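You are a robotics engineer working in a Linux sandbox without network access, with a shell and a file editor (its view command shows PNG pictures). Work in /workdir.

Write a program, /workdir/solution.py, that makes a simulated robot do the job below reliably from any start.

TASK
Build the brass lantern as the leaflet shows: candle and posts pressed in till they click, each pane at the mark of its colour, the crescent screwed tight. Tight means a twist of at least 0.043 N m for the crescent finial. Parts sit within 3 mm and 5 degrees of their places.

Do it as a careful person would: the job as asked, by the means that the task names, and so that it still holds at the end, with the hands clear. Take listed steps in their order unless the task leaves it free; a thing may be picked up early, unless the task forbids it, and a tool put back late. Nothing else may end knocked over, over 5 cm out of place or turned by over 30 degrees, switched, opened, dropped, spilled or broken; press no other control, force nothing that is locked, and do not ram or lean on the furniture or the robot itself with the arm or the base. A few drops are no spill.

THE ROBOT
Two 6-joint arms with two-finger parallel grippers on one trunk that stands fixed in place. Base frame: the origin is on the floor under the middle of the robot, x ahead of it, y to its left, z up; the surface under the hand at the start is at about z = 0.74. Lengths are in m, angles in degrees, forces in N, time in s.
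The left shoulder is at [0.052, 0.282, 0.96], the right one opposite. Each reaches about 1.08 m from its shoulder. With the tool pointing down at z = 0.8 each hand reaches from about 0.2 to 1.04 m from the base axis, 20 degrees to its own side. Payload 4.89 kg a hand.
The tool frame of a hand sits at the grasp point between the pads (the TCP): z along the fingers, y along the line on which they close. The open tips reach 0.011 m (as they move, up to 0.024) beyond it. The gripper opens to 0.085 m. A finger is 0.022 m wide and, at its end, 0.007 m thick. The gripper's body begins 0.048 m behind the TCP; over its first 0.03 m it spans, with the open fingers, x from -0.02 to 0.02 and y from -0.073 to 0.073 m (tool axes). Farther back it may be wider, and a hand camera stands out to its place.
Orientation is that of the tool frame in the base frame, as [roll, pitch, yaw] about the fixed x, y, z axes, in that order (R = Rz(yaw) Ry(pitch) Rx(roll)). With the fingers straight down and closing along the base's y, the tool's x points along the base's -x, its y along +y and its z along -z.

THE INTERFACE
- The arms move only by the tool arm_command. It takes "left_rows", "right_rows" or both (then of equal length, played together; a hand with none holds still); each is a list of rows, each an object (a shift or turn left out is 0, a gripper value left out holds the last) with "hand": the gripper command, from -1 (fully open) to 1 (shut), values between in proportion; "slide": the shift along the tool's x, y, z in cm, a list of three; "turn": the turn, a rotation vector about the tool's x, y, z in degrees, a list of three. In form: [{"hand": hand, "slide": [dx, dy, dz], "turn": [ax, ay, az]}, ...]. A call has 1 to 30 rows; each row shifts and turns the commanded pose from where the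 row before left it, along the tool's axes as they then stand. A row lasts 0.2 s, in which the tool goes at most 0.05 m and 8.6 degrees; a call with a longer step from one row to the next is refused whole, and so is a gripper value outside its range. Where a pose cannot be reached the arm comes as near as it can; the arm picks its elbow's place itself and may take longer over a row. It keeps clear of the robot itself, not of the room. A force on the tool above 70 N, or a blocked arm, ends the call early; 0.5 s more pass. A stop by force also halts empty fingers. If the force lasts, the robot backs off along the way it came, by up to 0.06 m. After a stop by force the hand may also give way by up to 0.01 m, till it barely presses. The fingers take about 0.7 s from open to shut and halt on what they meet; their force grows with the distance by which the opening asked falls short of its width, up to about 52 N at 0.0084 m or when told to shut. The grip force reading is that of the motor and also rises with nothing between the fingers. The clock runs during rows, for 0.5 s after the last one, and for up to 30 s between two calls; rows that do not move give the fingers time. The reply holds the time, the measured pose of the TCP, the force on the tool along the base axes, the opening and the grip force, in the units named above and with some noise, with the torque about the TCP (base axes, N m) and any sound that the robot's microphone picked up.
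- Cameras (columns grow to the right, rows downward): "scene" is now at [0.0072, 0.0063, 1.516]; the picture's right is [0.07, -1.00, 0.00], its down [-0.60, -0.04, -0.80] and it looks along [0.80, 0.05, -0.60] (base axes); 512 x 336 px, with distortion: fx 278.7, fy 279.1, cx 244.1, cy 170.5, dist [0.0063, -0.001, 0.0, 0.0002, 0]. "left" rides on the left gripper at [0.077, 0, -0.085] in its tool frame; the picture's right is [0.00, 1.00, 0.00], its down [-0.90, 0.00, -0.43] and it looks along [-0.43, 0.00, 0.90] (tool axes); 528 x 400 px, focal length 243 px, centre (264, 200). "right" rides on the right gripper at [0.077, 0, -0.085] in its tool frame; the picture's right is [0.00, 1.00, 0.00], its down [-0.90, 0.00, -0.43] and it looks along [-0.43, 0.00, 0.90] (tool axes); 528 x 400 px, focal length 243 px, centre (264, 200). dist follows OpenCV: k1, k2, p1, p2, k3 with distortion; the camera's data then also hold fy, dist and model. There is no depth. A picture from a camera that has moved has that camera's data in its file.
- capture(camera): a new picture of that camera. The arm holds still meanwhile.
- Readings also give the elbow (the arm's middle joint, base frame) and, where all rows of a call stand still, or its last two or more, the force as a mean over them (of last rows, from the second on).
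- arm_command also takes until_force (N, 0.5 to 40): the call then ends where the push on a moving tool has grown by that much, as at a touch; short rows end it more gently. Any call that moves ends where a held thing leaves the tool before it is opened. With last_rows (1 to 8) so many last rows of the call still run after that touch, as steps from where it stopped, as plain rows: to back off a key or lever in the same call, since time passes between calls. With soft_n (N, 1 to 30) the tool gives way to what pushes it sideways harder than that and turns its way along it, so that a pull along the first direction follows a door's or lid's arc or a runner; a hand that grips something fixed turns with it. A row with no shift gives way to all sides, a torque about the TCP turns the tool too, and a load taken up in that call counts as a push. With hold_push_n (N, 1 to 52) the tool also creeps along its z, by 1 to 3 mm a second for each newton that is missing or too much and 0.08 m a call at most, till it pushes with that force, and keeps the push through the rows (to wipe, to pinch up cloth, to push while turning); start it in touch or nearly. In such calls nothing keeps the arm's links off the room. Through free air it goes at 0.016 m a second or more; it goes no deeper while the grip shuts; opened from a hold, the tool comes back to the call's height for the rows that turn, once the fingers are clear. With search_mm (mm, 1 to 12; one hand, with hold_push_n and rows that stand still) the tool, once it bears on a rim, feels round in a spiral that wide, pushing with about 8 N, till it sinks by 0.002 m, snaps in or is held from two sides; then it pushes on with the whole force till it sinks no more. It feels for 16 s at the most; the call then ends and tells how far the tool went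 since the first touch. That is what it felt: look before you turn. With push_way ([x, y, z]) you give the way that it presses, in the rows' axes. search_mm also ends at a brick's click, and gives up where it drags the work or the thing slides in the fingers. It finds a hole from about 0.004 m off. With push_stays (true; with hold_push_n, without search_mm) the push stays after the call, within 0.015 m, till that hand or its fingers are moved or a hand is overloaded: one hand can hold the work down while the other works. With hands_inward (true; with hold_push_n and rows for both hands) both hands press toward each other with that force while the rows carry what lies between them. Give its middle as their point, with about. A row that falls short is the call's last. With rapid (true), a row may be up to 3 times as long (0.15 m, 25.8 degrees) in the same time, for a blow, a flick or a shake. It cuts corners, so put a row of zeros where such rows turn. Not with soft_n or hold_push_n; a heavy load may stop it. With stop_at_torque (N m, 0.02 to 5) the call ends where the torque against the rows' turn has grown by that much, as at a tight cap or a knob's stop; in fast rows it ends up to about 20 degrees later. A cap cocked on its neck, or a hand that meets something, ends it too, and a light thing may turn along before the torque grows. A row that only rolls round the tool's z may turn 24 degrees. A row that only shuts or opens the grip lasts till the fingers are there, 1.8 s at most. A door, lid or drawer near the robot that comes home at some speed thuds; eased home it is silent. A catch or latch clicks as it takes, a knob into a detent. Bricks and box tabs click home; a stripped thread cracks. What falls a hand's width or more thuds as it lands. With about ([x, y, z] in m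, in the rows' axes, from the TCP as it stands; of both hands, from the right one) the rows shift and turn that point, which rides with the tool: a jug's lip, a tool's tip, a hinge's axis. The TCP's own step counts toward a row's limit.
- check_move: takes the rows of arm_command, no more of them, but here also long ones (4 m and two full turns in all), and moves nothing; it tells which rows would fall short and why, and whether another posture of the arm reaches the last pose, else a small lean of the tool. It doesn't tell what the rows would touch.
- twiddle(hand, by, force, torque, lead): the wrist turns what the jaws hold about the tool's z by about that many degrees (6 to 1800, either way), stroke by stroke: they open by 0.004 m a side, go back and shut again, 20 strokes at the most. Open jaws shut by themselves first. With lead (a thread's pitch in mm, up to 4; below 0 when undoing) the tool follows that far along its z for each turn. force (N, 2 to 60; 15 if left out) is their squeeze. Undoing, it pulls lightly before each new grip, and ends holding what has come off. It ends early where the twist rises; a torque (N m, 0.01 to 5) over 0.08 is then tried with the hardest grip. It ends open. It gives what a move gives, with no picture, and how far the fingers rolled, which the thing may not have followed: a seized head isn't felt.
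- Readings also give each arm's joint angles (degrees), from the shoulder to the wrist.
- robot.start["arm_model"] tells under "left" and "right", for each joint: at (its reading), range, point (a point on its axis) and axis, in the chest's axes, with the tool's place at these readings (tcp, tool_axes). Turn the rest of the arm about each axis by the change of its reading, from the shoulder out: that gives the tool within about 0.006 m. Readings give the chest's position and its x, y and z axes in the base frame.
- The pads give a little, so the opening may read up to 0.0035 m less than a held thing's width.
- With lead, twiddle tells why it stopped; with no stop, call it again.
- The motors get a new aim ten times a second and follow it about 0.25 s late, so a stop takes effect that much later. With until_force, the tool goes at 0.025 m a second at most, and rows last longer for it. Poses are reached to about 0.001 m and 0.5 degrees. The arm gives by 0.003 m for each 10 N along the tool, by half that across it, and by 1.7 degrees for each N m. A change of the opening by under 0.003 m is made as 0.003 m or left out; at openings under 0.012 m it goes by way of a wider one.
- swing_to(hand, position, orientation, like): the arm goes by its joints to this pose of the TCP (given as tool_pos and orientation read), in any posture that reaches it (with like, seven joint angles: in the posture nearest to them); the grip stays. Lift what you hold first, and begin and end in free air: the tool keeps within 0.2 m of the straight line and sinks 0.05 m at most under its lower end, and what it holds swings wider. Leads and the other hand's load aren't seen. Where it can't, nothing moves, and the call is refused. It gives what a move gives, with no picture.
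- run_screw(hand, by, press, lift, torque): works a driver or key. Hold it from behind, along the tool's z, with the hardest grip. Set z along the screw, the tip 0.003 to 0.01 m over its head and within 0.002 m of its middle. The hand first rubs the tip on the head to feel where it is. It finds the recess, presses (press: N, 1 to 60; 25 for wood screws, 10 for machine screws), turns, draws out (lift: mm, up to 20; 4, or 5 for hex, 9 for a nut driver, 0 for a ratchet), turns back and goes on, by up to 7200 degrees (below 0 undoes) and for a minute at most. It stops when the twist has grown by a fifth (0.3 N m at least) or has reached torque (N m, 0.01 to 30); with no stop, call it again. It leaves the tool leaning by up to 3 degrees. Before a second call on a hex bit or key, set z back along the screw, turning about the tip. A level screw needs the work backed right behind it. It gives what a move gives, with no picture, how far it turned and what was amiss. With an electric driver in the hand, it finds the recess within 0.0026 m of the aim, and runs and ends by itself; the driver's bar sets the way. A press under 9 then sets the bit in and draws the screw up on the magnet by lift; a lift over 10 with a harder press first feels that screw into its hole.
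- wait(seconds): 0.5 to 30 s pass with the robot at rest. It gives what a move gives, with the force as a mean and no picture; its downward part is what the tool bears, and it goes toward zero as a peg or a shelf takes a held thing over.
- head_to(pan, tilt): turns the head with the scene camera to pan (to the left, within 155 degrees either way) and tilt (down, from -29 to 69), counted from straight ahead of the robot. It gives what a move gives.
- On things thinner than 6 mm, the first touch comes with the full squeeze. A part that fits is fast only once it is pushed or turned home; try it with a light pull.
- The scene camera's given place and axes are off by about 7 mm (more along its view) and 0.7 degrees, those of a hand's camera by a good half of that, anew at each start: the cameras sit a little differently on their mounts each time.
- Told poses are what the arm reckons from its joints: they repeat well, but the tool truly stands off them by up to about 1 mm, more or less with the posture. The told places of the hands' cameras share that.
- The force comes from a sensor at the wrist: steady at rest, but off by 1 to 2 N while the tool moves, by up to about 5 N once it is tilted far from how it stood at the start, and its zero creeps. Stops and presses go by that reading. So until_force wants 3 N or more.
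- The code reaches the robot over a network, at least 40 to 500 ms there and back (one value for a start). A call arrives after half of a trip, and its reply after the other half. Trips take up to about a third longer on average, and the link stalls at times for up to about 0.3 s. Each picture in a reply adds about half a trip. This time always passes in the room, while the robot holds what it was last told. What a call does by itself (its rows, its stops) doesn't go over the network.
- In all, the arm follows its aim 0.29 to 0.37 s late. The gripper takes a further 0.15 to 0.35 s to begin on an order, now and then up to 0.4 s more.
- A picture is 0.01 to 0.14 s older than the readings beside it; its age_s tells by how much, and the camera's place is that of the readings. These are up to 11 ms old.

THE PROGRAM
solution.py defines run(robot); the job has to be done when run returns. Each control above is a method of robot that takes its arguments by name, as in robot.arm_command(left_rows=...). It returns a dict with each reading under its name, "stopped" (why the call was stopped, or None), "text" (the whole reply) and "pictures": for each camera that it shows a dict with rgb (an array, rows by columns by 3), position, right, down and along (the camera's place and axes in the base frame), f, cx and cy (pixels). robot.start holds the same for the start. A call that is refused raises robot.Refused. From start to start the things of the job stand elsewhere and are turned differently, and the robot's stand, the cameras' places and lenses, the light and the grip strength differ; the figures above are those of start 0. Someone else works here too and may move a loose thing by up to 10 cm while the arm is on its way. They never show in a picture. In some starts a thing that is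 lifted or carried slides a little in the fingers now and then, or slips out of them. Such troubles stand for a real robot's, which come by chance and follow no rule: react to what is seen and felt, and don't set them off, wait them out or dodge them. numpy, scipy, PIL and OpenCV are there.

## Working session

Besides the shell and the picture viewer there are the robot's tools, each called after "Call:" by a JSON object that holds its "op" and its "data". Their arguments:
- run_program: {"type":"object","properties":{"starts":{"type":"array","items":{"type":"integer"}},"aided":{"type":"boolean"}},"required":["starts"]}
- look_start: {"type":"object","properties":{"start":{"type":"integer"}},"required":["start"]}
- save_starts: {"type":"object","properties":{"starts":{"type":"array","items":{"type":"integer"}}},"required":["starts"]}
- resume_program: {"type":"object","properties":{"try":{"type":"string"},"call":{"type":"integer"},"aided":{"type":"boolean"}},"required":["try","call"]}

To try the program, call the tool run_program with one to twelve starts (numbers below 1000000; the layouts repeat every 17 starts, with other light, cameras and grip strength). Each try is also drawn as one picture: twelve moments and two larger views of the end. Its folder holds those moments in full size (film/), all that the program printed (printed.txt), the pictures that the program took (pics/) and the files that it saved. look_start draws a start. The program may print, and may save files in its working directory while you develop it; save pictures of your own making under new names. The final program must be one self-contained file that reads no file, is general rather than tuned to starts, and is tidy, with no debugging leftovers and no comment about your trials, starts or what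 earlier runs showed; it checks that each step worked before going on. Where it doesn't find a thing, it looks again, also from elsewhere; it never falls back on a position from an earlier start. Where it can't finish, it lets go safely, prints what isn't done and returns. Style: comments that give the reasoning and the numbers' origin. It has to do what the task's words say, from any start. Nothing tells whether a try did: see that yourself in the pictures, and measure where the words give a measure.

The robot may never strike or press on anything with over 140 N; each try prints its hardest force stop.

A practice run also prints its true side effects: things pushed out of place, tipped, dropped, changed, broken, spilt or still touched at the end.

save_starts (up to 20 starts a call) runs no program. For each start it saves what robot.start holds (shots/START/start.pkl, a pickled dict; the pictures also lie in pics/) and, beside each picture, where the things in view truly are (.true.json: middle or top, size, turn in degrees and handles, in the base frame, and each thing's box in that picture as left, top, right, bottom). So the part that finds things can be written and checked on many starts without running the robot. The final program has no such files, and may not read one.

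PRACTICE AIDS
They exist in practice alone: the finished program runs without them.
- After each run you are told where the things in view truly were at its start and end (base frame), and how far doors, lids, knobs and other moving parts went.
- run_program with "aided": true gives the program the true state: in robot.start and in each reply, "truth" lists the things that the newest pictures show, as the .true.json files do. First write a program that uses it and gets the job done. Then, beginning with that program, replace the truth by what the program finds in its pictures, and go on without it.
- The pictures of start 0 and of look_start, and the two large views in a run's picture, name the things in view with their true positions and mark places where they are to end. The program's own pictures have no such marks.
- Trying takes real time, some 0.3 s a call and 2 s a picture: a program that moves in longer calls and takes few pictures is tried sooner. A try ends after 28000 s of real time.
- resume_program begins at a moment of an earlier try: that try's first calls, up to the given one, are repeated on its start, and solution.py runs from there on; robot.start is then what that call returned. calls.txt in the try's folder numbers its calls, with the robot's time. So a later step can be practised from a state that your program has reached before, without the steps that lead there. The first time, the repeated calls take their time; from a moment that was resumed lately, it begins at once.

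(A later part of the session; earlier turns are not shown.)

```bash
cd /workdir; sed -n 1345,1780p solution.py
```

```text
            u, v = np.hstack([view.eye.true_hues(view.rgb_at(points, self.cell.things)) for view in views])
            # With wood showing through it, blue glass comes as far as (0.6, 0.3); red begins at (1.2, -0.3).
            return 0 if len(u) < 15 else RED if np.median(u) > 0.9 else BLUE if np.median(v) > -0.2 else GREEN

        marks = [colour(self.base.frame @ turn("z", 30 + 60 * side) @ shift(60.3 * MM), range(-12, 13, 4), [28])
                 for side in range(6)]
        colours = [colour(pane.frame @ turn("z", 90), (-10, 0, 10), range(35, 90, 10)) for pane in self.panes]
        if sorted(marks) != sorted(colours) or not all(marks):
            return False
        self.marks, self.base.shape, self.base.period = marks, base_shape(tuple(marks)), 360
        for pane, stuff in zip(self.panes, colours):
            pane.colour, pane.shape = stuff, pane_shape(stuff)
        return True

    def calibrate(self):
        """Measures how each camera sits on its hand. Near and far views from several sides tell a shift from a turn."""
        for arm in self.cell.arms:
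            stations = [(-50, -12, 0.2), (0, -5, 0.33), (30, 20, 0.2), (110, -12, 0.2), (70, 0, 0.28)]
            views = self.views_from(arm, [(self.base.middle, *station) for station in stations])
            if len(views) > 2 and not self.base.doubted:
                fit([Guess([self.base], (4, 4, 0, 0, 0, 3))], views, self.known(), 8, (3, 0.4), [0.3] * len(views))

    def clear_doubts(self):
        """Finds all doubted things again. With one hand full the other may not get to see them all,
        but only the base can't wait."""
        for thing in self.cell.things:
            if thing.doubted:
                try:
                    found = self.find_again(thing)
                finally:
                    self.cell.floor = TABLE
                if not found and (thing is self.base or not any(arm.load for arm in self.cell.arms)):
                    raise Lost(f"the {thing.name} can't be found")

    def find_again(self, thing):
        """Looks for a thing that may have moved or fallen: round where it was, and then all over the table.
        Each tour begins with new pictures, as the thing may have moved on since the last."""
        cell, foot, views = self.cell, thing.frame[:3, 3], []
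        before = Guess(cell.group(thing), np.zeros(6))
        for arm in cell.arms:
            if padded(arm.balls())[:, 2].min() < ABOVE_ALL + 0.03 and not arm.load:
                cell.park(arm)
        for stations in (None, None, TOUR, None, SECOND_TOUR + TOUR, None, TOUR, None):
            cell.floor, enough = ABOVE_ALL, SUPPORTED if views and not stations else SURE
            views = self.tour(stations) if stations else views + self.looks_round(thing)
            if not views:
                continue
            thing.doubted, last = self.settle(thing, views, (3, 3, 0, 0, 0, 3)).support < SURE + 0.1, thing.frame
            # A loose post or pane that is still upright may well have dropped back into a berth.
            if thing.doubted or thing.name in SLENDER and not thing.on and lean_of(last) < 15:
                thing.doubted = True
                self.search(thing, views, TableMap(views, self.known()), enough)
                if thing.kind.depth and not thing.on:  # one of the small parts
                    poses = leaning_poses(thing, views, self.known(), cell.backdrop)
                    self.choose(thing, [thing.frame, last] + poses, views, foot)
                elif thing.doubted and "rack" in thing.name:
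                    self.take_stock(thing, views)
            lying = thing.kind.side_grip and not (thing.doubted or thing.on)
            if lying and all(other.kind.side_grip for other in self.doubted()):
                # Nothing tall is astray, so the hand can go low. Only from there do a post's two ends look different.
                cell.floor = TABLE
                near = self.looks_round(thing, 0.17)
                self.choose(thing, [thing.frame], near if len(near) > 1 else near + views, foot)
                views += near
            if not thing.doubted:
                return True
        before.undo()
        return False

    def take_stock(self, rack, views):
        """If the rack itself is where it is thought to be, the parts that aren't seen in it are to be looked for."""
        if self.settle(rack, views, np.zeros(6), alone=True).support > SUPPORTED:
            for part in self.cell.group(rack)[1:]:
                if self.standing(part, views) < SUPPORTED:
                    part.on, part.doubted = None, True

    def choose(self, thing, frames, views, foot):
        """Leaves a loose part in the best fit from some poses, each tried both ways round. A pane looks the same
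        both ways; it will have toppled away from where its foot came down."""
        flip, trials = shift(*thing.shape.middle) @ turn("y", 180) @ shift(*-thing.shape.middle), []

        def toppled_away():
            return (thing.middle - foot) @ thing.frame[:3, 2] > 0

        def best_of(starts):
            for thing.frame in starts + [start @ flip for start in starts if thing.name != "pane"]:
                guess = self.settle(thing, views, (4, 4, 4, 8, 8, 8))
                if thing.name == "pane" and not toppled_away():
                    thing.frame = thing.frame @ flip
                trials.append((guess.merit * (1.06 if toppled_away() else 1), guess.support, thing.frame))
            _, support, thing.frame = max(trials, key=lambda trial: trial[0])
            thing.doubted = support < SUPPORTED

        best_of(frames)
        if thing.name == "dome" and lean_of(thing.frame) > 90:  # it can roll on its bulb
            best_of([thing.frame @ turn("z", spin) for spin in (0, 15, 30, 45)])
        for _ in range(3 if thing.name in SLENDER else 0):  # their long edges fit all along their length
            last = thing.frame
            best_of([last @ shift(z=mm * MM) for mm in (-24, -13, -6, 0, 6, 13, 24)])
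            if thing.frame is last:
                break
        # Heights are seen worst. A fit that is nearly flat is laid flat; one deep in the table has come by chance.
        ground = self.cell.bed(thing)[1]
        laid, sunk = shift(z=ground - TABLE) @ thing.laid(), max(ground - thing.lowest, 0)
        thing.doubted |= sunk > 8 * MM
        if abs(carry(laid, thing.shape.corners) - carry(thing.frame, thing.shape.corners)).max() < 3 * MM + sunk:
            thing.frame = laid

    def clear_spots(self, thing, wanted, movable=(), planned=(), pitch=7):
        """Places on the table for a thing, best first: near the wanted one, and a hand's width from the edge and
        the other things, more from tall ones. The movable things count for less, planned ones as if they were there."""
        xs, ys = np.meshgrid(TableMap.XS, TableMap.YS, indexing="ij")
        cost = 0.25 * np.hypot(xs - wanted[0], ys - wanted[1]) + 1.5 * np.maximum(0.21 - self.cell.to_edge, 0)
        cost[self.cell.to_edge < 0.11] = np.inf
        if thing is self.base:  # an arm can work on the lantern's top up to 0.84 m away, if the other can make room
            cost += 4 * np.maximum(np.hypot(xs - shoulder(1)[0], abs(ys) - shoulder(1)[1]) - 0.84, 0)
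            cost += 2 * np.maximum(abs(ys) - 0.13, 0)
            cost += 2.5 * np.maximum(0.23 - self.cell.to_edge, 0)  # parts are carried all round it
        else:  # within these bounds a part can be gripped whichever way it comes to lie
            cost += np.maximum(abs(ys) - 0.3, 0) + np.maximum(abs(xs - 0.75) - 0.15, 0)
        for other in [*self.cell.things, *planned]:
            if not other.on and not self.cell.holder(other) and other is not thing:
                group = self.cell.group(other)
                distance = TableMap.distance_to(group)
                tall = any(member.middle[2] > TABLE + 0.03 for member in group)
                crowding = 2 * np.maximum(0.14 - distance, 0) + tall * np.maximum(0.19 - distance, 0)
                crowding[distance < thing.shape.radius + 0.012] = np.inf
                cost += np.minimum(crowding, 0.11) if other in movable else crowding
        xs, ys, cost = (layer[::pitch, ::pitch].ravel() for layer in (xs, ys, cost))
        return [(xs[k], ys[k]) for k in np.argsort(cost) if np.isfinite(cost[k])]


# ---------------------------------------------------------------------------------------------
# Gripping, handing over and setting down
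# ---------------------------------------------------------------------------------------------

BACKED = shift(z=-0.055)  # from a grasp to where the fingers are clear of the part
CLEAR = 2.5 * MM  # the least gap on the last, guarded stretch; things are known to about 1 mm
LIFT = 0.018 + SLIDE + TIGHT  # out of a rack's 18 mm deep groove, even if the part slides in the fingers
LOW = 0.024  # a carry from which a part falls harmlessly, while the fingers would still pass over the base's rim
FLATTEST = 100  # the tool's least angle from pointing up, at a grip
TOUCH = 4  # N; the force reading wanders by up to 2 N while the tool moves


class Grasp:
    """The tool's pose in a part's frame. It is worked out in a frame with z up: the pads close on a point,
    and the fingertips reach past it until their lowest corner is down to a level."""

    def __init__(self, axes, point, level, width, room, upright=np.eye(4)):
        self.width, self.opening = width * MM, (width + 2 * room) * MM
        corner = 11 * MM * abs(axes[2, 0]) + (self.opening / 2 + 7 * MM) * abs(axes[2, 1])
        self.overlap = min((point[2] - level - corner) / -axes[2, 2], 26 * MM)
        self.tool = inverse(upright) @ pose(point, axes[:3, :3]) @ shift(z=self.overlap - tip_reach(self.width))
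        self.cost = (180 - lean_of(axes)) / 100 + abs(axes[2, 1])  # the straighter from above, the better


@lru_cache(None)
def top_grasps(kind):
    """The grasps with which a part can be put in."""
    point, level, width, room, steepest = kind.top_grip
    spins = range(0, 360, 60) if point[1] else range(0, 180, 180 if width < 6 else ROUND)
    tilts = np.linspace(-steepest, steepest, 2 * -(-steepest // 12) + 1)
    return [Grasp(turn("z", spin + flip) @ turn("y", tilt) @ DOWN,
                  carry(turn("z", spin), point) * MM, level * MM, width, room)
            for spin, flip, tilt in product(spins, (0, 180), tilts)]


@lru_cache(None)
def dome_grasps():
    """Flat grasps of the neck, which reach farther than those from above, and grasps of the hexagon under the rim,
    which is on top when the dome has tipped over."""
    neck = [Grasp(turn("z", spin) @ turn("y", tilt) @ DOWN, (0, 0, 71 * MM), 58.5 * MM, 20.8, 9)
            for spin, tilt in product(range(0, 360, 10), (40, 50, 60, 72, -40, -50, -60, -72))]
    return neck + [Grasp(turn("z", spin) @ turn("y", tilt) @ DOWN, (0, 0, 6 * MM), -6 * MM, 70, 6.5, turn("y", 180))
                   for spin, tilt in product(range(0, 360, 60), range(-72, 73, 12))]


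def side_grasps(thing):
    """Grasps across a part that lies or leans; a pane is taken across its edges, or over one of them by its faces.
    There are deep ones, and shallow ones for when the part lies on something."""
    if thing.name == "dome":
        return dome_grasps()
    if not thing.kind.side_grip or thing.period == ROUND and lean_of(thing.frame) < 15:
        return []
    (alongs, width), axis, grasps = thing.kind.side_grip, thing.frame[:3, 2], []
    across = np.cross(UP, axis) / np.hypot(*axis[:2]) if thing.period == ROUND else thing.frame[:3, 0]
    lying, ways = pose(axes=np.c_[axis, across, np.cross(axis, across)]), []
    grounds = {TABLE, max(TABLE, round(thing.lowest, 4))}
    for along, flip in product(alongs, (0, 180)):
        point, rank = carry(thing.frame, [0, 0, along * MM]), alongs.index(along)
        for roll in (0, -8, 8, -15, 15, -28, 28) if thing.period == ROUND else (0, 180):
            ways.append((lying @ turn("z", flip) @ turn("x", roll), point, width, rank))
        for roll in (90, 270) if thing.name == "pane" else ():  # near the edge, as a groove may hide the middle
            upright = lying @ turn("z", flip) @ turn("x", roll)
            ways.append((upright, point + 12 * MM * upright[:3, 2], thing.kind.top_grip[2], rank))
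        if thing.name == "finial":  # short enough to be taken from end to end when it lies along something
            ways.append((turn("z", yaw_of(lying) + 90 + flip), thing.middle, thing.shape.corners[:, 2].max() / MM, 3))
    for (upright, point, thickness, rank), tilt in product(ways, range(-70, 71, 14)):
        axes = upright @ turn("y", tilt) @ DOWN
        levels = {max(ground + MM, point[2] - depth * MM) for ground, depth in product(grounds, (18, 9, 3.5))}
        for level in levels if lean_of(axes) > FLATTEST else ():
            grasps.append(Grasp(axes, point, level, thickness, 5.5, thing.frame))
            grasps[-1].cost += 0.3 * rank - 20 * grasps[-1].overlap
    return [grasp for grasp in grasps if grasp.overlap > MM]


def share(given, opening, grasp):
    """Whether a second hand can come to a grasp while the first holds the part."""
    first = padded(hand_balls(given, opening))
    return all(gap_between(first, padded(hand_balls(grasp.tool @ shift(z=-back), grasp.opening)), 0.01) > CLEAR
               for back in (0, 0.02))


class Hands:
    def __init__(self, cell, finder):
        self.cell, self.finder = cell, finder

    def picks(self, thing, grasps):
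        """The (arm, grasp) pairs that can take a thing where it is, best first."""
        def cost(option):
            arm, tool = option[0], thing.frame @ option[1].tool
            stretch = np.linalg.norm(tool[:3, 3] - shoulder(arm.side))
            return option[1].cost + 0.2 * arm.effort(tool) + 0.6 * stretch + self.cell.whim()

        bed, ground = self.cell.bed(thing)  # the fingertips may come right down to that
        spaces = {arm: Space(self.cell, arm, spared=[thing, bed]) for arm in self.cell.arms if not arm.load}
        for arm, grasp in sorted(product(spaces, grasps), key=cost):
            tool, spaces[arm].floor = thing.frame @ grasp.tool, ground - CLEAR
            if lean_of(tool) > FLATTEST and spaces[arm].gap_at(
                    [tool, tool @ shift(z=-0.025), tool @ BACKED, shift(z=0.03) @ tool], grasp.opening) > CLEAR:
                yield arm, grasp

    def close_on(self, arm, thing, grasp):
        """Feels its way to a grasp and grips; backs off again unless the jaws then have the thing's width."""
        cell, goal = self.cell, thing.frame @ grasp.tool
        cell.glide(arm, goal @ shift(z=-0.045))
        if not cell.glide(arm, goal @ shift(z=-0.006), 0.005, until_force=TOUCH):
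            cell.glide(arm, goal, 0.002, until_force=TOUCH)
        if apart(arm.tool, goal)[0] < 3 * MM:
            cell.jaws(arm, 0)
            # The pads give, and a flat part reads wider while a groove or the other hand holds it askew.
            excess = 4 * MM if grasp.width < 6 * MM else 2 * MM
            if -3.5 * MM < arm.opening - grasp.width < excess and arm.opening > 2 * MM:
                # They have centred the thing and turned it square to themselves; along them it is where it was.
                x, _, z = carry(inverse(arm.tool), goal[:3, 3])
                thing.frame = arm.tool @ shift(x, 0, z) @ inverse(grasp.tool)
                arm.hold(thing)
                return True
            cell.jaws(arm, grasp.opening)
        cell.glide(arm, arm.tool @ BACKED, 0.005)
        return False

    def pick(self, arm, thing, grasp, lift=0.03):
        cell, root = self.cell, thing.on or thing
        cell.make_way(arm, thing.frame @ grasp.tool)
        cell.travel(arm, thing.frame @ grasp.tool @ BACKED, grasp.opening)
        view, guess = cell.look(arm), Guess(cell.group(root), (3, 3, 0, 0, 0, 2))
        fit([guess], [view], cell.things, 9, view_spread=[0.1])
        if root.doubted or (guess.points > 25 and guess.support < SUPPORTED - 0.1):
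            guess.undo()
            root.doubted = True
            raise Trouble(f"the {root.name} isn't where it was")
        if not self.close_on(arm, thing, grasp):
            thing.doubted = root.doubted = True
            raise Trouble(f"the grip missed the {thing.name}")
        while root is not thing and lift < LIFT and arm.reaches(shift(z=lift + 4 * MM) @ arm.tool):
            lift += 2 * MM
        cell.glide(arm, shift(z=lift) @ arm.tool, 0.006)

    def drag(self, thing):
        """Draws a low part toward open cloth with the shut fingertips lightly on it; tells whether it could."""
        skin = carry(thing.frame, thing.shape.skin)
        top = skin[np.argmax(skin[:, 2] - 0.3 * np.linalg.norm((skin - thing.middle)[:, :2], axis=1))]
        ways = [np.r_[spot - thing.middle[:2], 0] for spot in self.finder.clear_spots(thing, thing.middle[:2])]
        if top[2] > TABLE + 0.06 or not ways:
            return False
        if thing.name == "finial":  # on the flat of the crescent, as the nut would roll
            top = carry(thing.frame, [0, 0, 28 * MM]) + 2 * MM * UP
        if thing.name not in ("post", "candle"):
            return self.draw(thing, top, ways)
        # Across its axis it would roll out from under the fingers, so that way they rake it from behind.
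        axis = thing.frame[:3, 2] * [1, 1, 0]
        across = np.cross(axis, UP) * np.sign(np.cross(axis, UP) @ ways[0])
        behind = thing.middle - (thing.kind.side_grip[1] / 2 + 4) * MM * across
        frame, rakes = thing.frame, []
        for length in np.arange(0.16, 0.045, -0.01):
            thing.frame = shift(*length * across) @ frame
            if any(self.picks(thing, side_grasps(thing))):
                rakes.append((length - 0.005) * across)  # it rolls on a little
        thing.frame = frame
        ways = [axis * (way @ axis) for way in sorted(ways, key=lambda way: abs(way @ across) > 0.015)]
        return self.draw(thing, behind, rakes) or self.draw(thing, top, ways)

    def draw(self, thing, point, ways):
        """Sets the fingertips on a point and takes them along the first of the ways that is clear, if any is."""
        cell, skin, touches = self.cell, carry(thing.frame, thing.shape.skin), []
        for arm in cell.arms:
            space = Space(cell, arm, spared=[thing])
            space.floor = TABLE - CLEAR
            for tilt, spin in product(range(-60, 61, 15), range(0, 360, 20)):
                from_tip = shift(0.011 * np.sign(tilt), 0, -tip_reach(0))  # tilted fingers touch with an edge
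                tool = shift(*point) @ turn("z", spin) @ turn("y", tilt) @ DOWN @ from_tip
                if not arm.load and space.gap_at([tool, shift(z=0.03) @ tool], 0) > CLEAR:
                    touches.append((abs(tilt) / 100 + 0.2 * arm.effort(tool) + cell.whim(), space, tool))
        room = TableMap.distance_to([other for other in cell.things if other is not thing])
        room = cv2.dilate(room, np.ones((5, 5)))  # it may brush along what it lies against
        for way in (way * min(1, 0.16 / np.linalg.norm(way)) for way in ways if np.linalg.norm(way) > 0.04):
            shifts = [shift(*step) for step in np.linspace(np.zeros(3), way, 13)]
            overlaps = [(room[TableMap.cells(carry(step, skin))] == 0).sum() for step in shifts]
            for _, space, tool in sorted(touches, key=lambda touch: touch[0]) if max(overlaps) == overlaps[0] else ():
                if space.gap_at([step @ tool for step in shifts], 0) > CLEAR:
                    arm, thing.doubted = space.arm, True
                    cell.jaws(arm, 0)
                    cell.make_way(arm, shift(*way) @ tool)
                    cell.travel(arm, shift(z=0.03) @ tool)
                    cell.glide(arm, shift(z=-0.005) @ tool, 0.003, until_force=TOUCH)
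                    cell.glide(arm, shift(*way) @ arm.tool, 0.005,
                               hold_push_n=TOUCH, push_way=(-arm.tool[2, :3]).tolist())
                    cell.glide(arm, shift(z=0.03) @ arm.tool, 0.005)
                    return True
        return False

    def let_go(self, arm, opening):
        """The jaws first open a crack and wait, which catches a part that the pads have set swaying."""
        arm.load = None
        self.cell.command(arm, [jaw_row(min(arm.opening + 4.6 * MM, opening))] + 3 * STILL)
        self.cell.jaws(arm, opening)
        self.cell.glide(arm, arm.tool @ BACKED)

    def measure(self, arm, reference, rough, lantern=None):
        """Finds how the load sits in the hand from both cameras, in the frame that the reference arm reckons with,
        and tells whether it was made out. The pads centre it and keep it square to themselves. Most often it is
        still as it was gripped; else it has slid, which it can do only downward, or has swung between the pads."""
        cell, thing = self.cell, arm.load
        views, pivot = [cell.look(reference), cell.look(reference.other)], arm.tool @ shift(z=0.012)
        if lantern and lantern.doubted:
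            raise Trouble("the base has been moved")
        expected, trials = arm.tool @ (arm.gripped if rough else arm.in_hand), []
        starts = [(0, 0, (1, 1, 0.7, 3, 4, 6) if rough else (0.7, 0.7, 0.7, 0.4, 0.4, 1))]
        if rough:
            starts += [(slide, 0, (2, 1, 3, 3, 6, 6)) for slide in (5, 12, 19)]
            starts += [(0, swing, (3, 1, 3, 3, 6, 6)) for swing in (-10, 10, -20, 20, -32, 32)]
        flat = (1, 0.4, 1, 0.2, 1, 0.1) if arm.opening < 6 * MM else 1  # a flat part lies quite flat on the pads
        for slide, swing, spread in starts:
            thing.frame = shift(z=-slide * MM) @ pivot @ turn("y", swing) @ inverse(pivot) @ expected
            guess = Guess([thing], np.multiply(spread, flat), pivot)
            others = [Guess(cell.group(lantern), (2, 2, 0, 0, 0, 1))] if lantern else []
            fit([guess] + others, views, cell.things, 8 if rough else 4, view_spread=[0.1, 1.2])
            rise = (thing.frame @ inverse(expected) @ pivot)[2, 3] - pivot[2, 3]
            odds = 1 if not trials else 0.97 if rise < -MM else 0.8
            trials.append((odds * guess.merit, guess.points > 25 and guess.support < SUPPORTED - 0.1, thing.frame))
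        _, belied, frame = max(trials, key=lambda trial: trial[0])
        thing.frame = expected if belied else frame
        arm.in_hand = inverse(arm.tool) @ thing.frame
        return not belied

    def meeting(self, giver, thing, given, grasp):
        """A pose of the part at which the hands can meet in a V: low, and over a clear part of the table."""
        taker, one, other = giver.other, given[:3, 2], grasp.tool[:3, 2]
        up, across = -(one + other) / np.linalg.norm(one + other), (one - other) / np.linalg.norm(one - other)
        vee = inverse(pose(thing.shape.middle, np.c_[np.cross(across, up), across, up]))
        spaces = [Space(self.cell, arm, spared=[thing]) for arm in (giver, taker)]
        spots = [(x, y) for x, y in self.finder.clear_spots(thing, (0.72, 0), pitch=16) if x < 0.9 and abs(y) < 0.3]
        options = product(enumerate(spots), (0.1, 0.14, 0.19, 0.25), (0, -35, 35), (0, -20, 20))

        def cost(option):
            (rank, _), height, yaw, lean = option
            return rank / 150 + height + (abs(yaw) + abs(lean)) / 1000 + 0.3 * self.cell.whim()

        for (_, (x, y)), height, yaw, lean in sorted(options, key=cost):
            place = shift(x, y, TABLE + height) @ turn("z", yaw) @ turn("y", lean)
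            frame = place @ turn("z", 90 - 90 * giver.side) @ vee
            tools = [[tool, tool @ BACKED] for tool in (frame @ given, frame @ grasp.tool)]
            if (all(arm.reaches(tool) for arm, pair in zip((giver, taker), tools) for tool in pair)
                    and all(space.gap_at(pair, 0.06) > 0.02 for space, pair in zip(spaces, tools))):
                return frame
        return None

    def hand_over(self, giver, grasp, frame):
        cell, taker, thing = self.cell, giver.other, giver.load
        cell.travel(giver, frame @ inverse(giver.in_hand))
        cell.travel(taker, thing.frame @ grasp.tool @ BACKED, grasp.opening)
        if not self.measure(giver, taker, rough=True) or not share(inverse(giver.in_hand), giver.opening, grasp):
            raise Trouble(f"the {thing.name} has shifted in the {giver.name} hand")
        if not self.close_on(taker, thing, grasp):
            raise Trouble(f"the {taker.name} hand missed the {thing.name}")
        self.let_go(giver, giver.opening + 0.016)

    def rack_places(self, arm):
        """The load's two handiest places in its rack from which it can be taken again from above, each with
        a feel to both sides, as a berth has less than 1 mm to spare."""
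        thing, places = arm.load, []

        def effort(place):
            return arm.effort(place @ inverse(arm.in_hand))

        for stand, berth in self.cell.vacant(thing):
            tools = [berth @ grasp.tool @ BACKED for grasp in top_grasps(thing.kind)]
            reached = any(either.reaches(tool) for either in self.cell.arms for tool in tools)
            if reached and stand is not self.finder.base:
                turns = [berth @ turn("z", angle) for angle in range(0, 360, thing.period)]
                places.append((stand, min(turns, key=effort)))
        places.sort(key=lambda place: effort(place[1]))
        return [(stand, place @ shift(y=feel * MM)) for stand, place in places[:2] for feel in (0, 1, -1)]

    def set_down(self, arm, spots):
        """Sets the load in its rack if it has one, else lays it on the first of the spots that is in reach."""
        cell, thing = self.cell, arm.load
        space, weight, opening = Space(cell, arm), 12 if thing.name == "base" else 0, arm.opening + 0.011
        laid = thing.laid(-arm.tool[:3, 2])
        balls = hand_balls(laid @ inverse(arm.in_hand), arm.opening)
        proud = max(TABLE - (balls[:, 2] - balls[:, 3]).min(), 0)  # how far the fingertips stand below the load
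        places = [(None, shift(*(spot - thing.middle[:2]), proud) @ laid) for spot in spots if proud < 0.02]
        for rack, place in self.rack_places(arm) + places:
            down = place @ inverse(arm.in_hand)
            above = shift(z=0.032 if rack else LOW + 2 * proud) @ down
            if (space.gap_at([above], opening, arm.cargo()) > TIGHT
                    and space.gap_at([down, down @ BACKED], opening) > -CLEAR):
                cell.make_way(arm, down)
                # Low and straight if that is clear, so that a slip does no harm.
                way = line(arm.tool, above, 0.01)
                if Space(cell, arm, beside=arm.other.balls()).gap_at(way, arm.opening, arm.cargo()) > TIGHT - 2 * MM:
                    cell.glide(arm, above, 0.02)
                else:
                    cell.travel(arm, above)
                cell.trim(arm, above, arm.in_hand[:3, 3])
                cell.glide(arm, shift(z=-0.004 - weight * GIVE_ALONG) @ down, 0.0015, until_force=TOUCH + weight / 2)
                if rack and arm.tool[2, 3] > down[2, 3] + 0.008:  # it stands on the rack's top
                    cell.glide(arm, above, 0.005)
                    continue
                self.let_go(arm, opening)
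                thing.on, thing.frame = rack, place
                thing.doubted = not weight  # a light part may rock or roll as the jaws open
                return
        raise Trouble(f"there is no place to set the {thing.name} down")
```

```bash
cd /workdir; sed -n 1780,2170p solution.py
```

```text
# ---------------------------------------------------------------------------------------------
# The job
# ---------------------------------------------------------------------------------------------

# Where the parts' feet end up in the base's frame, felt by the hands on the finished lantern.
CANDLE_SEAT, CROWN_SEAT, DOME_SEAT, FINIAL_SEAT = (shift(z=mm * MM) for mm in (12.5, 108, 113.8, 187.8))
POST_SEATS = [turn("z", 60 * corner) @ shift(SOCKET_RADIUS, 0, 14.5 * MM) for corner in range(6)]
PANE_SEATS = [turn("z", 30 + 60 * side) @ shift(SLOT_RADIUS, 0, 12 * MM) @ turn("z", 90) for side in range(6)]
SCREWING = {"hold_push_n": 2, "stop_at_torque": 0.08}  # a light push; the running thread takes under half this twist
TIGHT_TWIST = 0.1  # the 0.043 N m asked, with twice the sensor's noise and drift of 0.03 to spare
WORK_PLACE = (0.69, 0)  # both hands reach it from straight above, even at the finial's height
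# Where to feel for a place that a part has missed (mm, mm, degrees); the lead-ins are over 1 mm wide.
FEELS = [(0, 0, 0), (0, 0, 2.5), (0, 0, -2.5), (1.3, 0, 0), (-1.3, 0, 0), (0, 1.3, 0), (0, -1.3, 0), (0, 0, 5),
         (0, 0, -5), (2.5, 0, 0), (-2.5, 0, 0), (1.3, 2.2, 0), (-1.3, -2.2, 0), (-1.3, 2.2, 0), (1.3, -2.2, 0)]
TRIES = 14


class Job:
    def __init__(self, robot):
        self.cell = Cell(robot)
        self.finder = Finder(self.cell)
        self.hands = Hands(self.cell, self.finder)
        self.base = self.finder.base
        self.to_do = ["base", "candle", "posts", "panes", "crown", "dome", "finial"]

    def persist(self, step, *args):
        """Repeats a step until it works; each try begins from what the last one left."""
        for self.cell.setbacks in range(TRIES):
            try:
                self.finder.clear_doubts()
                return step(*args)
            except Trouble as trouble:
                if self.cell.setbacks == TRIES - 1 or isinstance(trouble, (Lost, BoxedIn)):
                    raise
                print(f"Trying again: {trouble}.")

    def build(self):
        finder, loose = self.finder, self.finder.loose
        finder.survey()
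        self.persist(self.place_base)
        self.persist(finder.calibrate)
        self.done("base")
        self.add(loose["candle"], CANDLE_SEAT)
        self.done("candle")
        self.add_all(finder.posts, POST_SEATS, [None] * 6)
        self.done("posts")
        self.add_all(finder.panes, PANE_SEATS, finder.marks)
        self.done("panes")
        for name, seat in (("crown", CROWN_SEAT), ("dome", DOME_SEAT), ("finial", FINIAL_SEAT)):
            self.add(loose[name], seat)
            self.done(name)

    def add_all(self, parts, seats, marks):
        """Empties a rack: its near row first, into the seats farthest from it, so that the hand passes over little.
        A part that the others box in comes last."""
        rack, last = np.mean([part.middle for part in parts], 0), []
        free = sorted(range(len(seats)), key=lambda k: -np.linalg.norm((self.base.frame @ seats[k])[:3, 3] - rack))
        for part in sorted(parts, key=lambda part: part.middle[0]):
            side = next(side for side in free if marks[side] == part.colour)
            free.remove(side)
            try:
                self.add(part, seats[side])
            except BoxedIn:
                last.append((part, seats[side]))
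        for part, seat in last:
            self.persist(self.install, part, seat)

    def add(self, thing, seat):
        thing.berths.append((self.base, seat))
        self.persist(self.install, thing, seat)

    def done(self, step):
        self.to_do.remove(step)
        print(f"Done: {step}.")

    def place_base(self):
        """Sets the base where both hands reach it and there is room round it, if need be by moving loose parts."""
        finder, loose = self.finder, list(self.finder.loose.values())
        spot = finder.clear_spots(self.base, WORK_PLACE, movable=loose)[0]
        site = Thing("base", on_table(*spot, yaw_of(self.base.frame)))
        for thing in loose:
            nearest = np.linalg.norm(carry(thing.frame, thing.shape.skin)[:, :2] - spot, axis=1).min()
            if self.cell.holder(thing) or nearest < 0.1 + 0.03 * (thing.name == "dome"):
                self.move(thing, finder.clear_spots(thing, thing.middle[:2], planned=[site]))
                finder.clear_doubts()
        if self.cell.holder(self.base) or apart(self.base.frame, site.frame)[0] > 0.025:
            self.move(self.base, [spot] + finder.clear_spots(self.base, spot))

    def move(self, thing, spots):
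        if not self.cell.holder(thing):
            arm, grasp = next(self.hands.picks(thing, top_grasps(thing.kind) + side_grasps(thing)), (None, None))
            if not arm:
                if any(other.kind is thing.kind and other.on not in (None, self.base)
                       and 0 < np.linalg.norm(other.middle - thing.middle) < 0.15 for other in self.cell.things):
                    raise BoxedIn(f"the {thing.name} is boxed in")
                if thing.kind.depth and not thing.on and self.hands.drag(thing):
                    raise Trouble(f"the {thing.name} had to be drawn into the open")
                raise Trouble(f"no hand can grip the {thing.name}")
            self.hands.pick(arm, thing, grasp, lift=LOW)
        self.hands.set_down(self.cell.holder(thing), spots)

    def approach(self, arm, thing, in_hand, seat):
        """The seat, turned as suits the arm, and the way from it to where the part is shown to the cameras.
        None if the hand has no room there."""
        kind, space = thing.kind, Space(self.cell, arm, spared=[thing])
        width, room, cargo = kind.top_grip[2] * MM, kind.top_grip[3] * MM, carry(in_hand, thing.shape.coarse_skin)

        def tool_for(turned):
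            return self.base.frame @ turned @ inverse(in_hand)

        def cost(turned):
            roll = arm.side * joints_for(arm.side, tool_for(turned))[5]
            return abs(roll + 140) if kind.name == "finial" else arm.effort(tool_for(turned)) + abs(roll) / 400

        for turned in sorted((seat @ turn("z", angle) for angle in range(0, 360, kind.period)), key=cost):
            tool = tool_for(turned)
            way_out = [tool, tool @ shift(z=-0.02), tool @ BACKED]
            if lean_of(tool) > 135 and space.gap_at(way_out, width + 2 * room) > CLEAR:
                outward = self.base.frame[:3, :2] @ seat[:2, 3] if seat[:2, 3].any() else -tool[:3, 0] * [1, 1, 0]
                for aside, above in ((kind.aside, 0.02), (0.6 * kind.aside, 0.03), (0, 0.04)):
                    away = shift(*(aside * outward / np.linalg.norm(outward) + (kind.depth + above) * UP))
                    if space.gap_at([away @ tool], width, cargo) > (TIGHT if aside else 0):
                        return turned, away
        return None

    def handing(self, giver, thing, given, opening, seat):
        """A grasp for the other hand and a pose for handing over, or None."""
        grasps = [grasp for grasp in top_grasps(thing.kind) if grasp.cost < 0.05 and share(given, opening, grasp)]
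        # Best with the taker's jaws square to the giver's.
        for grasp in sorted(grasps, key=lambda grasp: round(abs(grasp.tool[:3, 1] @ given[:3, 1]), 1))[:4]:
            if self.approach(giver.other, thing, inverse(grasp.tool), seat):
                frame = self.hands.meeting(giver, thing, given, grasp)
                if frame is not None:
                    return grasp, frame
        return None

    def take(self, thing, seat):
        """Gets a part into a hand that can put it in: directly, by way of the other hand, or from a better place."""
        hands = self.hands
        for arm, grasp in hands.picks(thing, top_grasps(thing.kind)):
            if self.approach(arm, thing, inverse(grasp.tool), seat):
                return hands.pick(arm, thing, grasp)
        for arm, grasp in hands.picks(thing, side_grasps(thing)):
            if self.handing(arm, thing, grasp.tool, grasp.width, seat):
                return hands.pick(arm, thing, grasp)
        self.move(thing, self.finder.clear_spots(thing, WORK_PLACE))
        raise Trouble(f"the {thing.name} had to be moved to where it can be gripped well")

    def install(self, thing, seat):
        cell = self.cell
        if not thing.home:
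            if cell.holder(thing) and cell.holder(thing).attempts > 2:
                self.put_back(cell.holder(thing))
                raise Trouble(f"the {thing.name} is to be gripped anew")
            if not cell.holder(thing):
                self.take(thing, seat)
            arm = cell.holder(thing)
            arm.attempts += 1
            if not self.approach(arm, thing, arm.in_hand, seat):
                handing = self.handing(arm, thing, inverse(arm.in_hand), arm.opening, seat)
                if not handing:
                    self.put_back(arm)
                    raise Trouble(f"the {thing.name} can't be put in as it is held")
                self.hands.hand_over(arm, *handing)
                arm.other.attempts += 1
            self.insert(cell.holder(thing), thing, seat)
        if thing.kind.press and not thing.clicked:
            self.push_home(thing)
        self.check(thing)

    def watch(self, arm, tools):
        """Brings the other hand's camera to where it adds most to the arm's own, clear of the arm's coming poses.
        The load will be measured at the first two of them."""
        cell, watcher, thing = self.cell, arm.other, arm.load
        swept = np.vstack([arm.balls(tool, arm.opening + 0.02) for tool in tools])
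        space = Space(cell, watcher, spared=[thing], beside=swept)
        point = np.mean([(tool @ arm.in_hand)[:3, 3] for tool in tools[:2]], 0) + 0.03 * UP
        stations = [watcher.tool]
        for heading, tilt, distance in product((0, 30, 60, 90, 115), (20, 35), (0.23, 0.29, 0.35)):
            stations.append(viewpoint(point, heading * watcher.side, tilt, distance))
        stations = [station for station in stations if space.gap_at([station], FULL_OPENING) > 0.015]
        costs = np.array([0.25 * watcher.effort(station) + cell.whim() for station in stations])
        for tool in tools[:2]:
            thing.frame = tool @ arm.in_hand
            own = evidence(Sight(arm.eye, tool, arm.balls(tool)), thing, cell.things)
            for k, station in enumerate(stations):
                sight = Sight(watcher.eye, station, np.vstack([arm.balls(tool), watcher.balls(station, FULL_OPENING)]))
                costs[k] += 0.5 * vagueness(own + evidence(sight, thing, cell.things), thing)
        thing.frame = arm.tool @ arm.in_hand
        for k in np.argsort(costs):
            if k == 0 and stations[0] is watcher.tool or cell.go(watcher, stations[k]):
                if watcher.opening < FULL_OPENING - 3 * MM:
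                    cell.jaws(watcher, FULL_OPENING)
                return
        cell.park(watcher)

    def insert(self, arm, thing, seat):
        """Measures the load beside its place and again just over it, lowers it in, and lets go."""
        cell, hands, kind = self.cell, self.hands, thing.kind
        approach = self.approach(arm, thing, arm.in_hand, seat)
        if not approach:
            raise Trouble(f"the {thing.name} can't be put in as it is held")
        (seat, away), poised = approach, shift(z=kind.depth + 0.006)

        def tool_at(offset, feel=np.eye(4)):
            return offset @ self.base.frame @ seat @ feel @ inverse(arm.in_hand)

        cell.travel(arm, tool_at(away))
        self.watch(arm, [arm.tool, tool_at(poised), tool_at(np.eye(4)), tool_at(np.eye(4)) @ BACKED])
        if not hands.measure(arm, arm, True, self.base) and arm.attempts < 3:  # in the end the touch has to tell
            raise Trouble(f"the {thing.name} can't be made out in the hand")
        cell.glide(arm, tool_at(away))
        if cell.glide(arm, tool_at(poised), 0.005, until_force=TOUCH):
            cell.glide(arm, tool_at(away), 0.005)
            raise Trouble(f"the {thing.name} met something on the way to its place")
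        hands.measure(arm, arm, False, self.base)
        if kind.name == "finial":
            cell.travel(arm.other, arm.other.retreat)  # the screwing hand's camera will swing all round
            self.start_thread(arm, tool_at(poised))
            self.screw(arm)
        else:
            # A first miss more likely comes of a slide in the fingers, which calls for measuring anew.
            feels = [shift(x * MM, y * MM) @ turn("z", twist) for x, y, twist in FEELS[:1 if arm.attempts < 2 else None]
                     if kind.period != ROUND or not twist]
            self.sink(arm, [(tool_at(poised, feel), tool_at(np.eye(4), feel)) for feel in feels])
            thing.frame = self.base.frame @ seat
        thing.on = self.base
        hands.let_go(arm, (kind.top_grip[2] + 2 * kind.top_grip[3]) * MM)

    def sink(self, arm, ways):
        """Tries the ways, each a poised and a seated tool pose, until the load goes in."""
        cell, thing = self.cell, arm.load
        for poised, seated in ways:
            cell.trim(arm, poised, arm.in_hand[:3, 3])
            thing.home, thing.clicked = self.press(arm, seated, thing.kind)
            if thing.home:
                return
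            cell.glide(arm, shift(z=max(poised[2, 3] - arm.tool[2, 3], 0.005)) @ arm.tool, 0.004)
        cell.glide(arm, shift(z=0.012) @ arm.tool, 0.004)
        raise Trouble(f"the {thing.name} didn't go in")

    def press(self, arm, seated, kind):
        """Lowers the tool toward its seated pose, giving way sideways. Tells whether the part got down into
        its place, and whether it clicked."""
        cell, clicks = self.cell, bool(kind.press)
        cell.command(arm, STILL)
        rest, cell.heard = arm.force, []
        cell.glide(arm, shift(z=-0.002) @ seated, 0.0012, until_force=TOUCH)
        cell.command(arm, STILL)
        for _ in range(30):
            push, height = arm.force - rest, arm.tool[2, 3] - seated[2, 3]
            clicked = any("snap" in sound for sound in cell.heard)
            # A click takes up to 45 N; on a rim 8 N are enough to know.
            down = height < kind.slack and push[2] > 2
            if (clicked or push[2] > 48 if clicks else down) or height < -0.01 or push[2] > 8 and not down:
                break
            sideways = np.clip(GIVE_ACROSS * push[:2], -MM, MM) * (abs(push[:2]) > 1)
            sink = 2.5 if push[2] < 1 else 1.8 if clicks and down else 1
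            cell.follow(arm, [shift(*sideways, -sink * MM) @ arm.tool], settle=True)
        push = arm.force - rest
        cell.follow(arm, [shift(*GIVE_ACROSS * push[:2], GIVE_ALONG * max(push[2] - 1.5, 0)) @ arm.tool], settle=True)
        return down or clicked, clicked

    def push_home(self, thing):
        """Presses a part in with the fingertips on its shoulder, for when it slides in the grip before it clicks."""
        cell, (level, opening) = self.cell, thing.kind.press
        grasps = [Grasp(turn("z", spin) @ turn("y", tilt) @ DOWN, (0, 0, (level + 0.5) * MM), level * MM, opening, 7)
                  for spin, tilt in product(range(0, 360, ROUND), (0, 12, -12))]
        arm, grasp = next(self.hands.picks(thing, grasps), (None, None))
        if not arm:
            raise Trouble(f"no hand can press on the {thing.name}")
        seated = thing.frame @ grasp.tool
        cell.make_way(arm, seated)
        cell.travel(arm, seated @ BACKED, grasp.opening)
        cell.glide(arm, seated @ shift(z=-0.004), 0.005, until_force=TOUCH)
        cell.jaws(arm, opening * MM)
        thing.clicked = self.press(arm, seated, thing.kind)[1]
        cell.glide(arm, arm.tool @ shift(z=-0.003))
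        self.hands.let_go(arm, grasp.opening)
        if not thing.clicked:
            raise Trouble(f"the {thing.name} didn't click")

    def check(self, thing):
        """Makes sure by both cameras, in doubt from more sides, that the part is where it was felt to go in."""
        cell, within = self.cell, inverse(self.base.frame) @ thing.frame

        def astray():
            return np.linalg.norm(thing.middle - carry(self.base.frame @ within, thing.shape.middle)) > 4.5 * MM

        lantern = Guess([other for other in cell.group(self.base) if other is not thing], (2, 2, 0, 0, 0, 1))
        part = Guess([thing], (1, 1, 1, 2, 2, 3), shift(*thing.frame[:3, 3]))
        fit([part, lantern], [cell.look(arm) for arm in cell.arms], cell.things, 6)
        if thing.clicked:
            thing.frame = self.base.frame @ within
        elif thing.name != "finial" and part.points > 40 and (astray() or part.support < 0.25):
            thing.home, thing.doubted = False, True
            self.finder.clear_doubts()
            if thing.on is not self.base or astray():
                raise Trouble(f"the {thing.name} isn't seen in its place")
            thing.home = True

    def start_thread(self, arm, poised):
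        """Sets the nut on the stud. It takes the thread 2.3 mm below the stud's top, which is less than its height
        in the hand is known to. So the top is felt first with the nut's flat underside, half way out to its edge."""
        cell = self.cell

        def touch(above):
            cell.trim(arm, above, arm.in_hand[:3, 3])
            cell.glide(arm, shift(z=-0.025) @ arm.tool, 0.0012, until_force=TOUCH)
            cell.command(arm, 2 * STILL, hold_push_n=3)  # the same push each time, so that the heights compare
            return arm.tool[2, 3]

        top = touch(poised @ shift(y=7 * MM))
        cell.glide(arm, shift(z=0.004) @ arm.tool)
        if touch(shift(z=arm.tool[2, 3] - poised[2, 3]) @ poised) > top - 1.2 * MM:
            cell.command(arm, STILL, hold_push_n=3, search_mm=6)
        if arm.tool[2, 3] > top - 1.2 * MM:
            cell.glide(arm, shift(z=0.025) @ arm.tool, 0.004)
            raise Trouble("the finial didn't find the stud")

    def screw(self, arm):
        """Turns the finial down with a light push till it is tight. If it tightens too soon, or not at all,
        it has not taken the thread well and is taken off again."""
        cell, finial = self.cell, arm.load
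        stud = shift(*finial.frame[:3, 3])
        # The first stroke is long and goes round the nut's own axis, so that it sits firmly before the hand lets go.
        turns = [stud @ turn("z", -angle) @ inverse(stud) @ arm.tool for angle in np.arange(7, 130 - arm.roll, 7)]
        strokes, untwisted = 0, arm.torque[2]
        stopped = cell.follow(arm, turns, **SCREWING)
        while not (stopped and self.is_tight(arm, untwisted)) and strokes < 24:
            if arm.roll > 110:
                self.regrip(arm, stud, -1)
                strokes, untwisted = strokes + 1, arm.torque[2]
            stopped = cell.command(arm, [{"turn": [0, 0, 10]}] * max(round((130 - arm.roll) / 10), 1), **SCREWING)
        # A sound thread takes 11 half turns after the first stroke.
        if 6 < strokes < 24:
            finial.home = True
            return
        for _ in range(strokes + 3 if strokes < 24 else 0):
            if arm.roll < 0:
                self.regrip(arm, stud, 1)
            cell.command(arm, [{"turn": [0, 0, -10]}] * 15, hold_push_n=1)
        cell.glide(arm, shift(z=0.02) @ arm.tool, 0.004)
        raise Trouble("the finial didn't run down its thread")

    def regrip(self, arm, stud, way):
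        """The open jaws roll by half a turn, come upright over the stud, and meet the crescent's faces again."""
        cell, finial, arm.load = self.cell, arm.load, None
        cell.jaws(arm, 0.045)
        upright = shift(*stud[:2, 3], arm.tool[2, 3]) @ turn("z", yaw_of(arm.tool @ DOWN)) @ DOWN
        cell.command(arm, [{"turn": [0, 0, 20 * way]}] * 9)
        cell.glide(arm, upright @ turn("z", 180))
        finial.frame = arm.tool @ inverse(top_grasps(finial.kind)[0].tool)
        arm.hold(finial)
        cell.jaws(arm, 0)

    def is_tight(self, arm, untwisted):
        """Inches on through the dome's play. The twist is read at rest, and counted from the reading at the grip."""
        for _ in range(18):
            self.cell.command(arm, [{"turn": [0, 0, 1]}] + STILL)
            if arm.torque[2] - untwisted > TIGHT_TWIST:
                return True
        return False

    def put_back(self, arm):
        self.hands.set_down(arm, self.finder.clear_spots(arm.load, arm.load.middle[:2]))

    def stand_clear(self):
        """Sets down whatever is still held, and takes both hands away from the work."""
        failures = (Trouble, self.cell.robot.Refused)
        for arm in self.cell.arms:
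            with suppress(*failures):
                if arm.load:
                    self.put_back(arm)
        for arm in self.cell.arms:
            with suppress(*failures):
                self.cell.park(arm)


def run(robot):
    job = Job(robot)
    try:
        job.build()
    except (Trouble, robot.Refused) as trouble:
        print(f"Giving up: {trouble}. Not done: {', '.join(job.to_do)}.")
    job.stand_clear()
```

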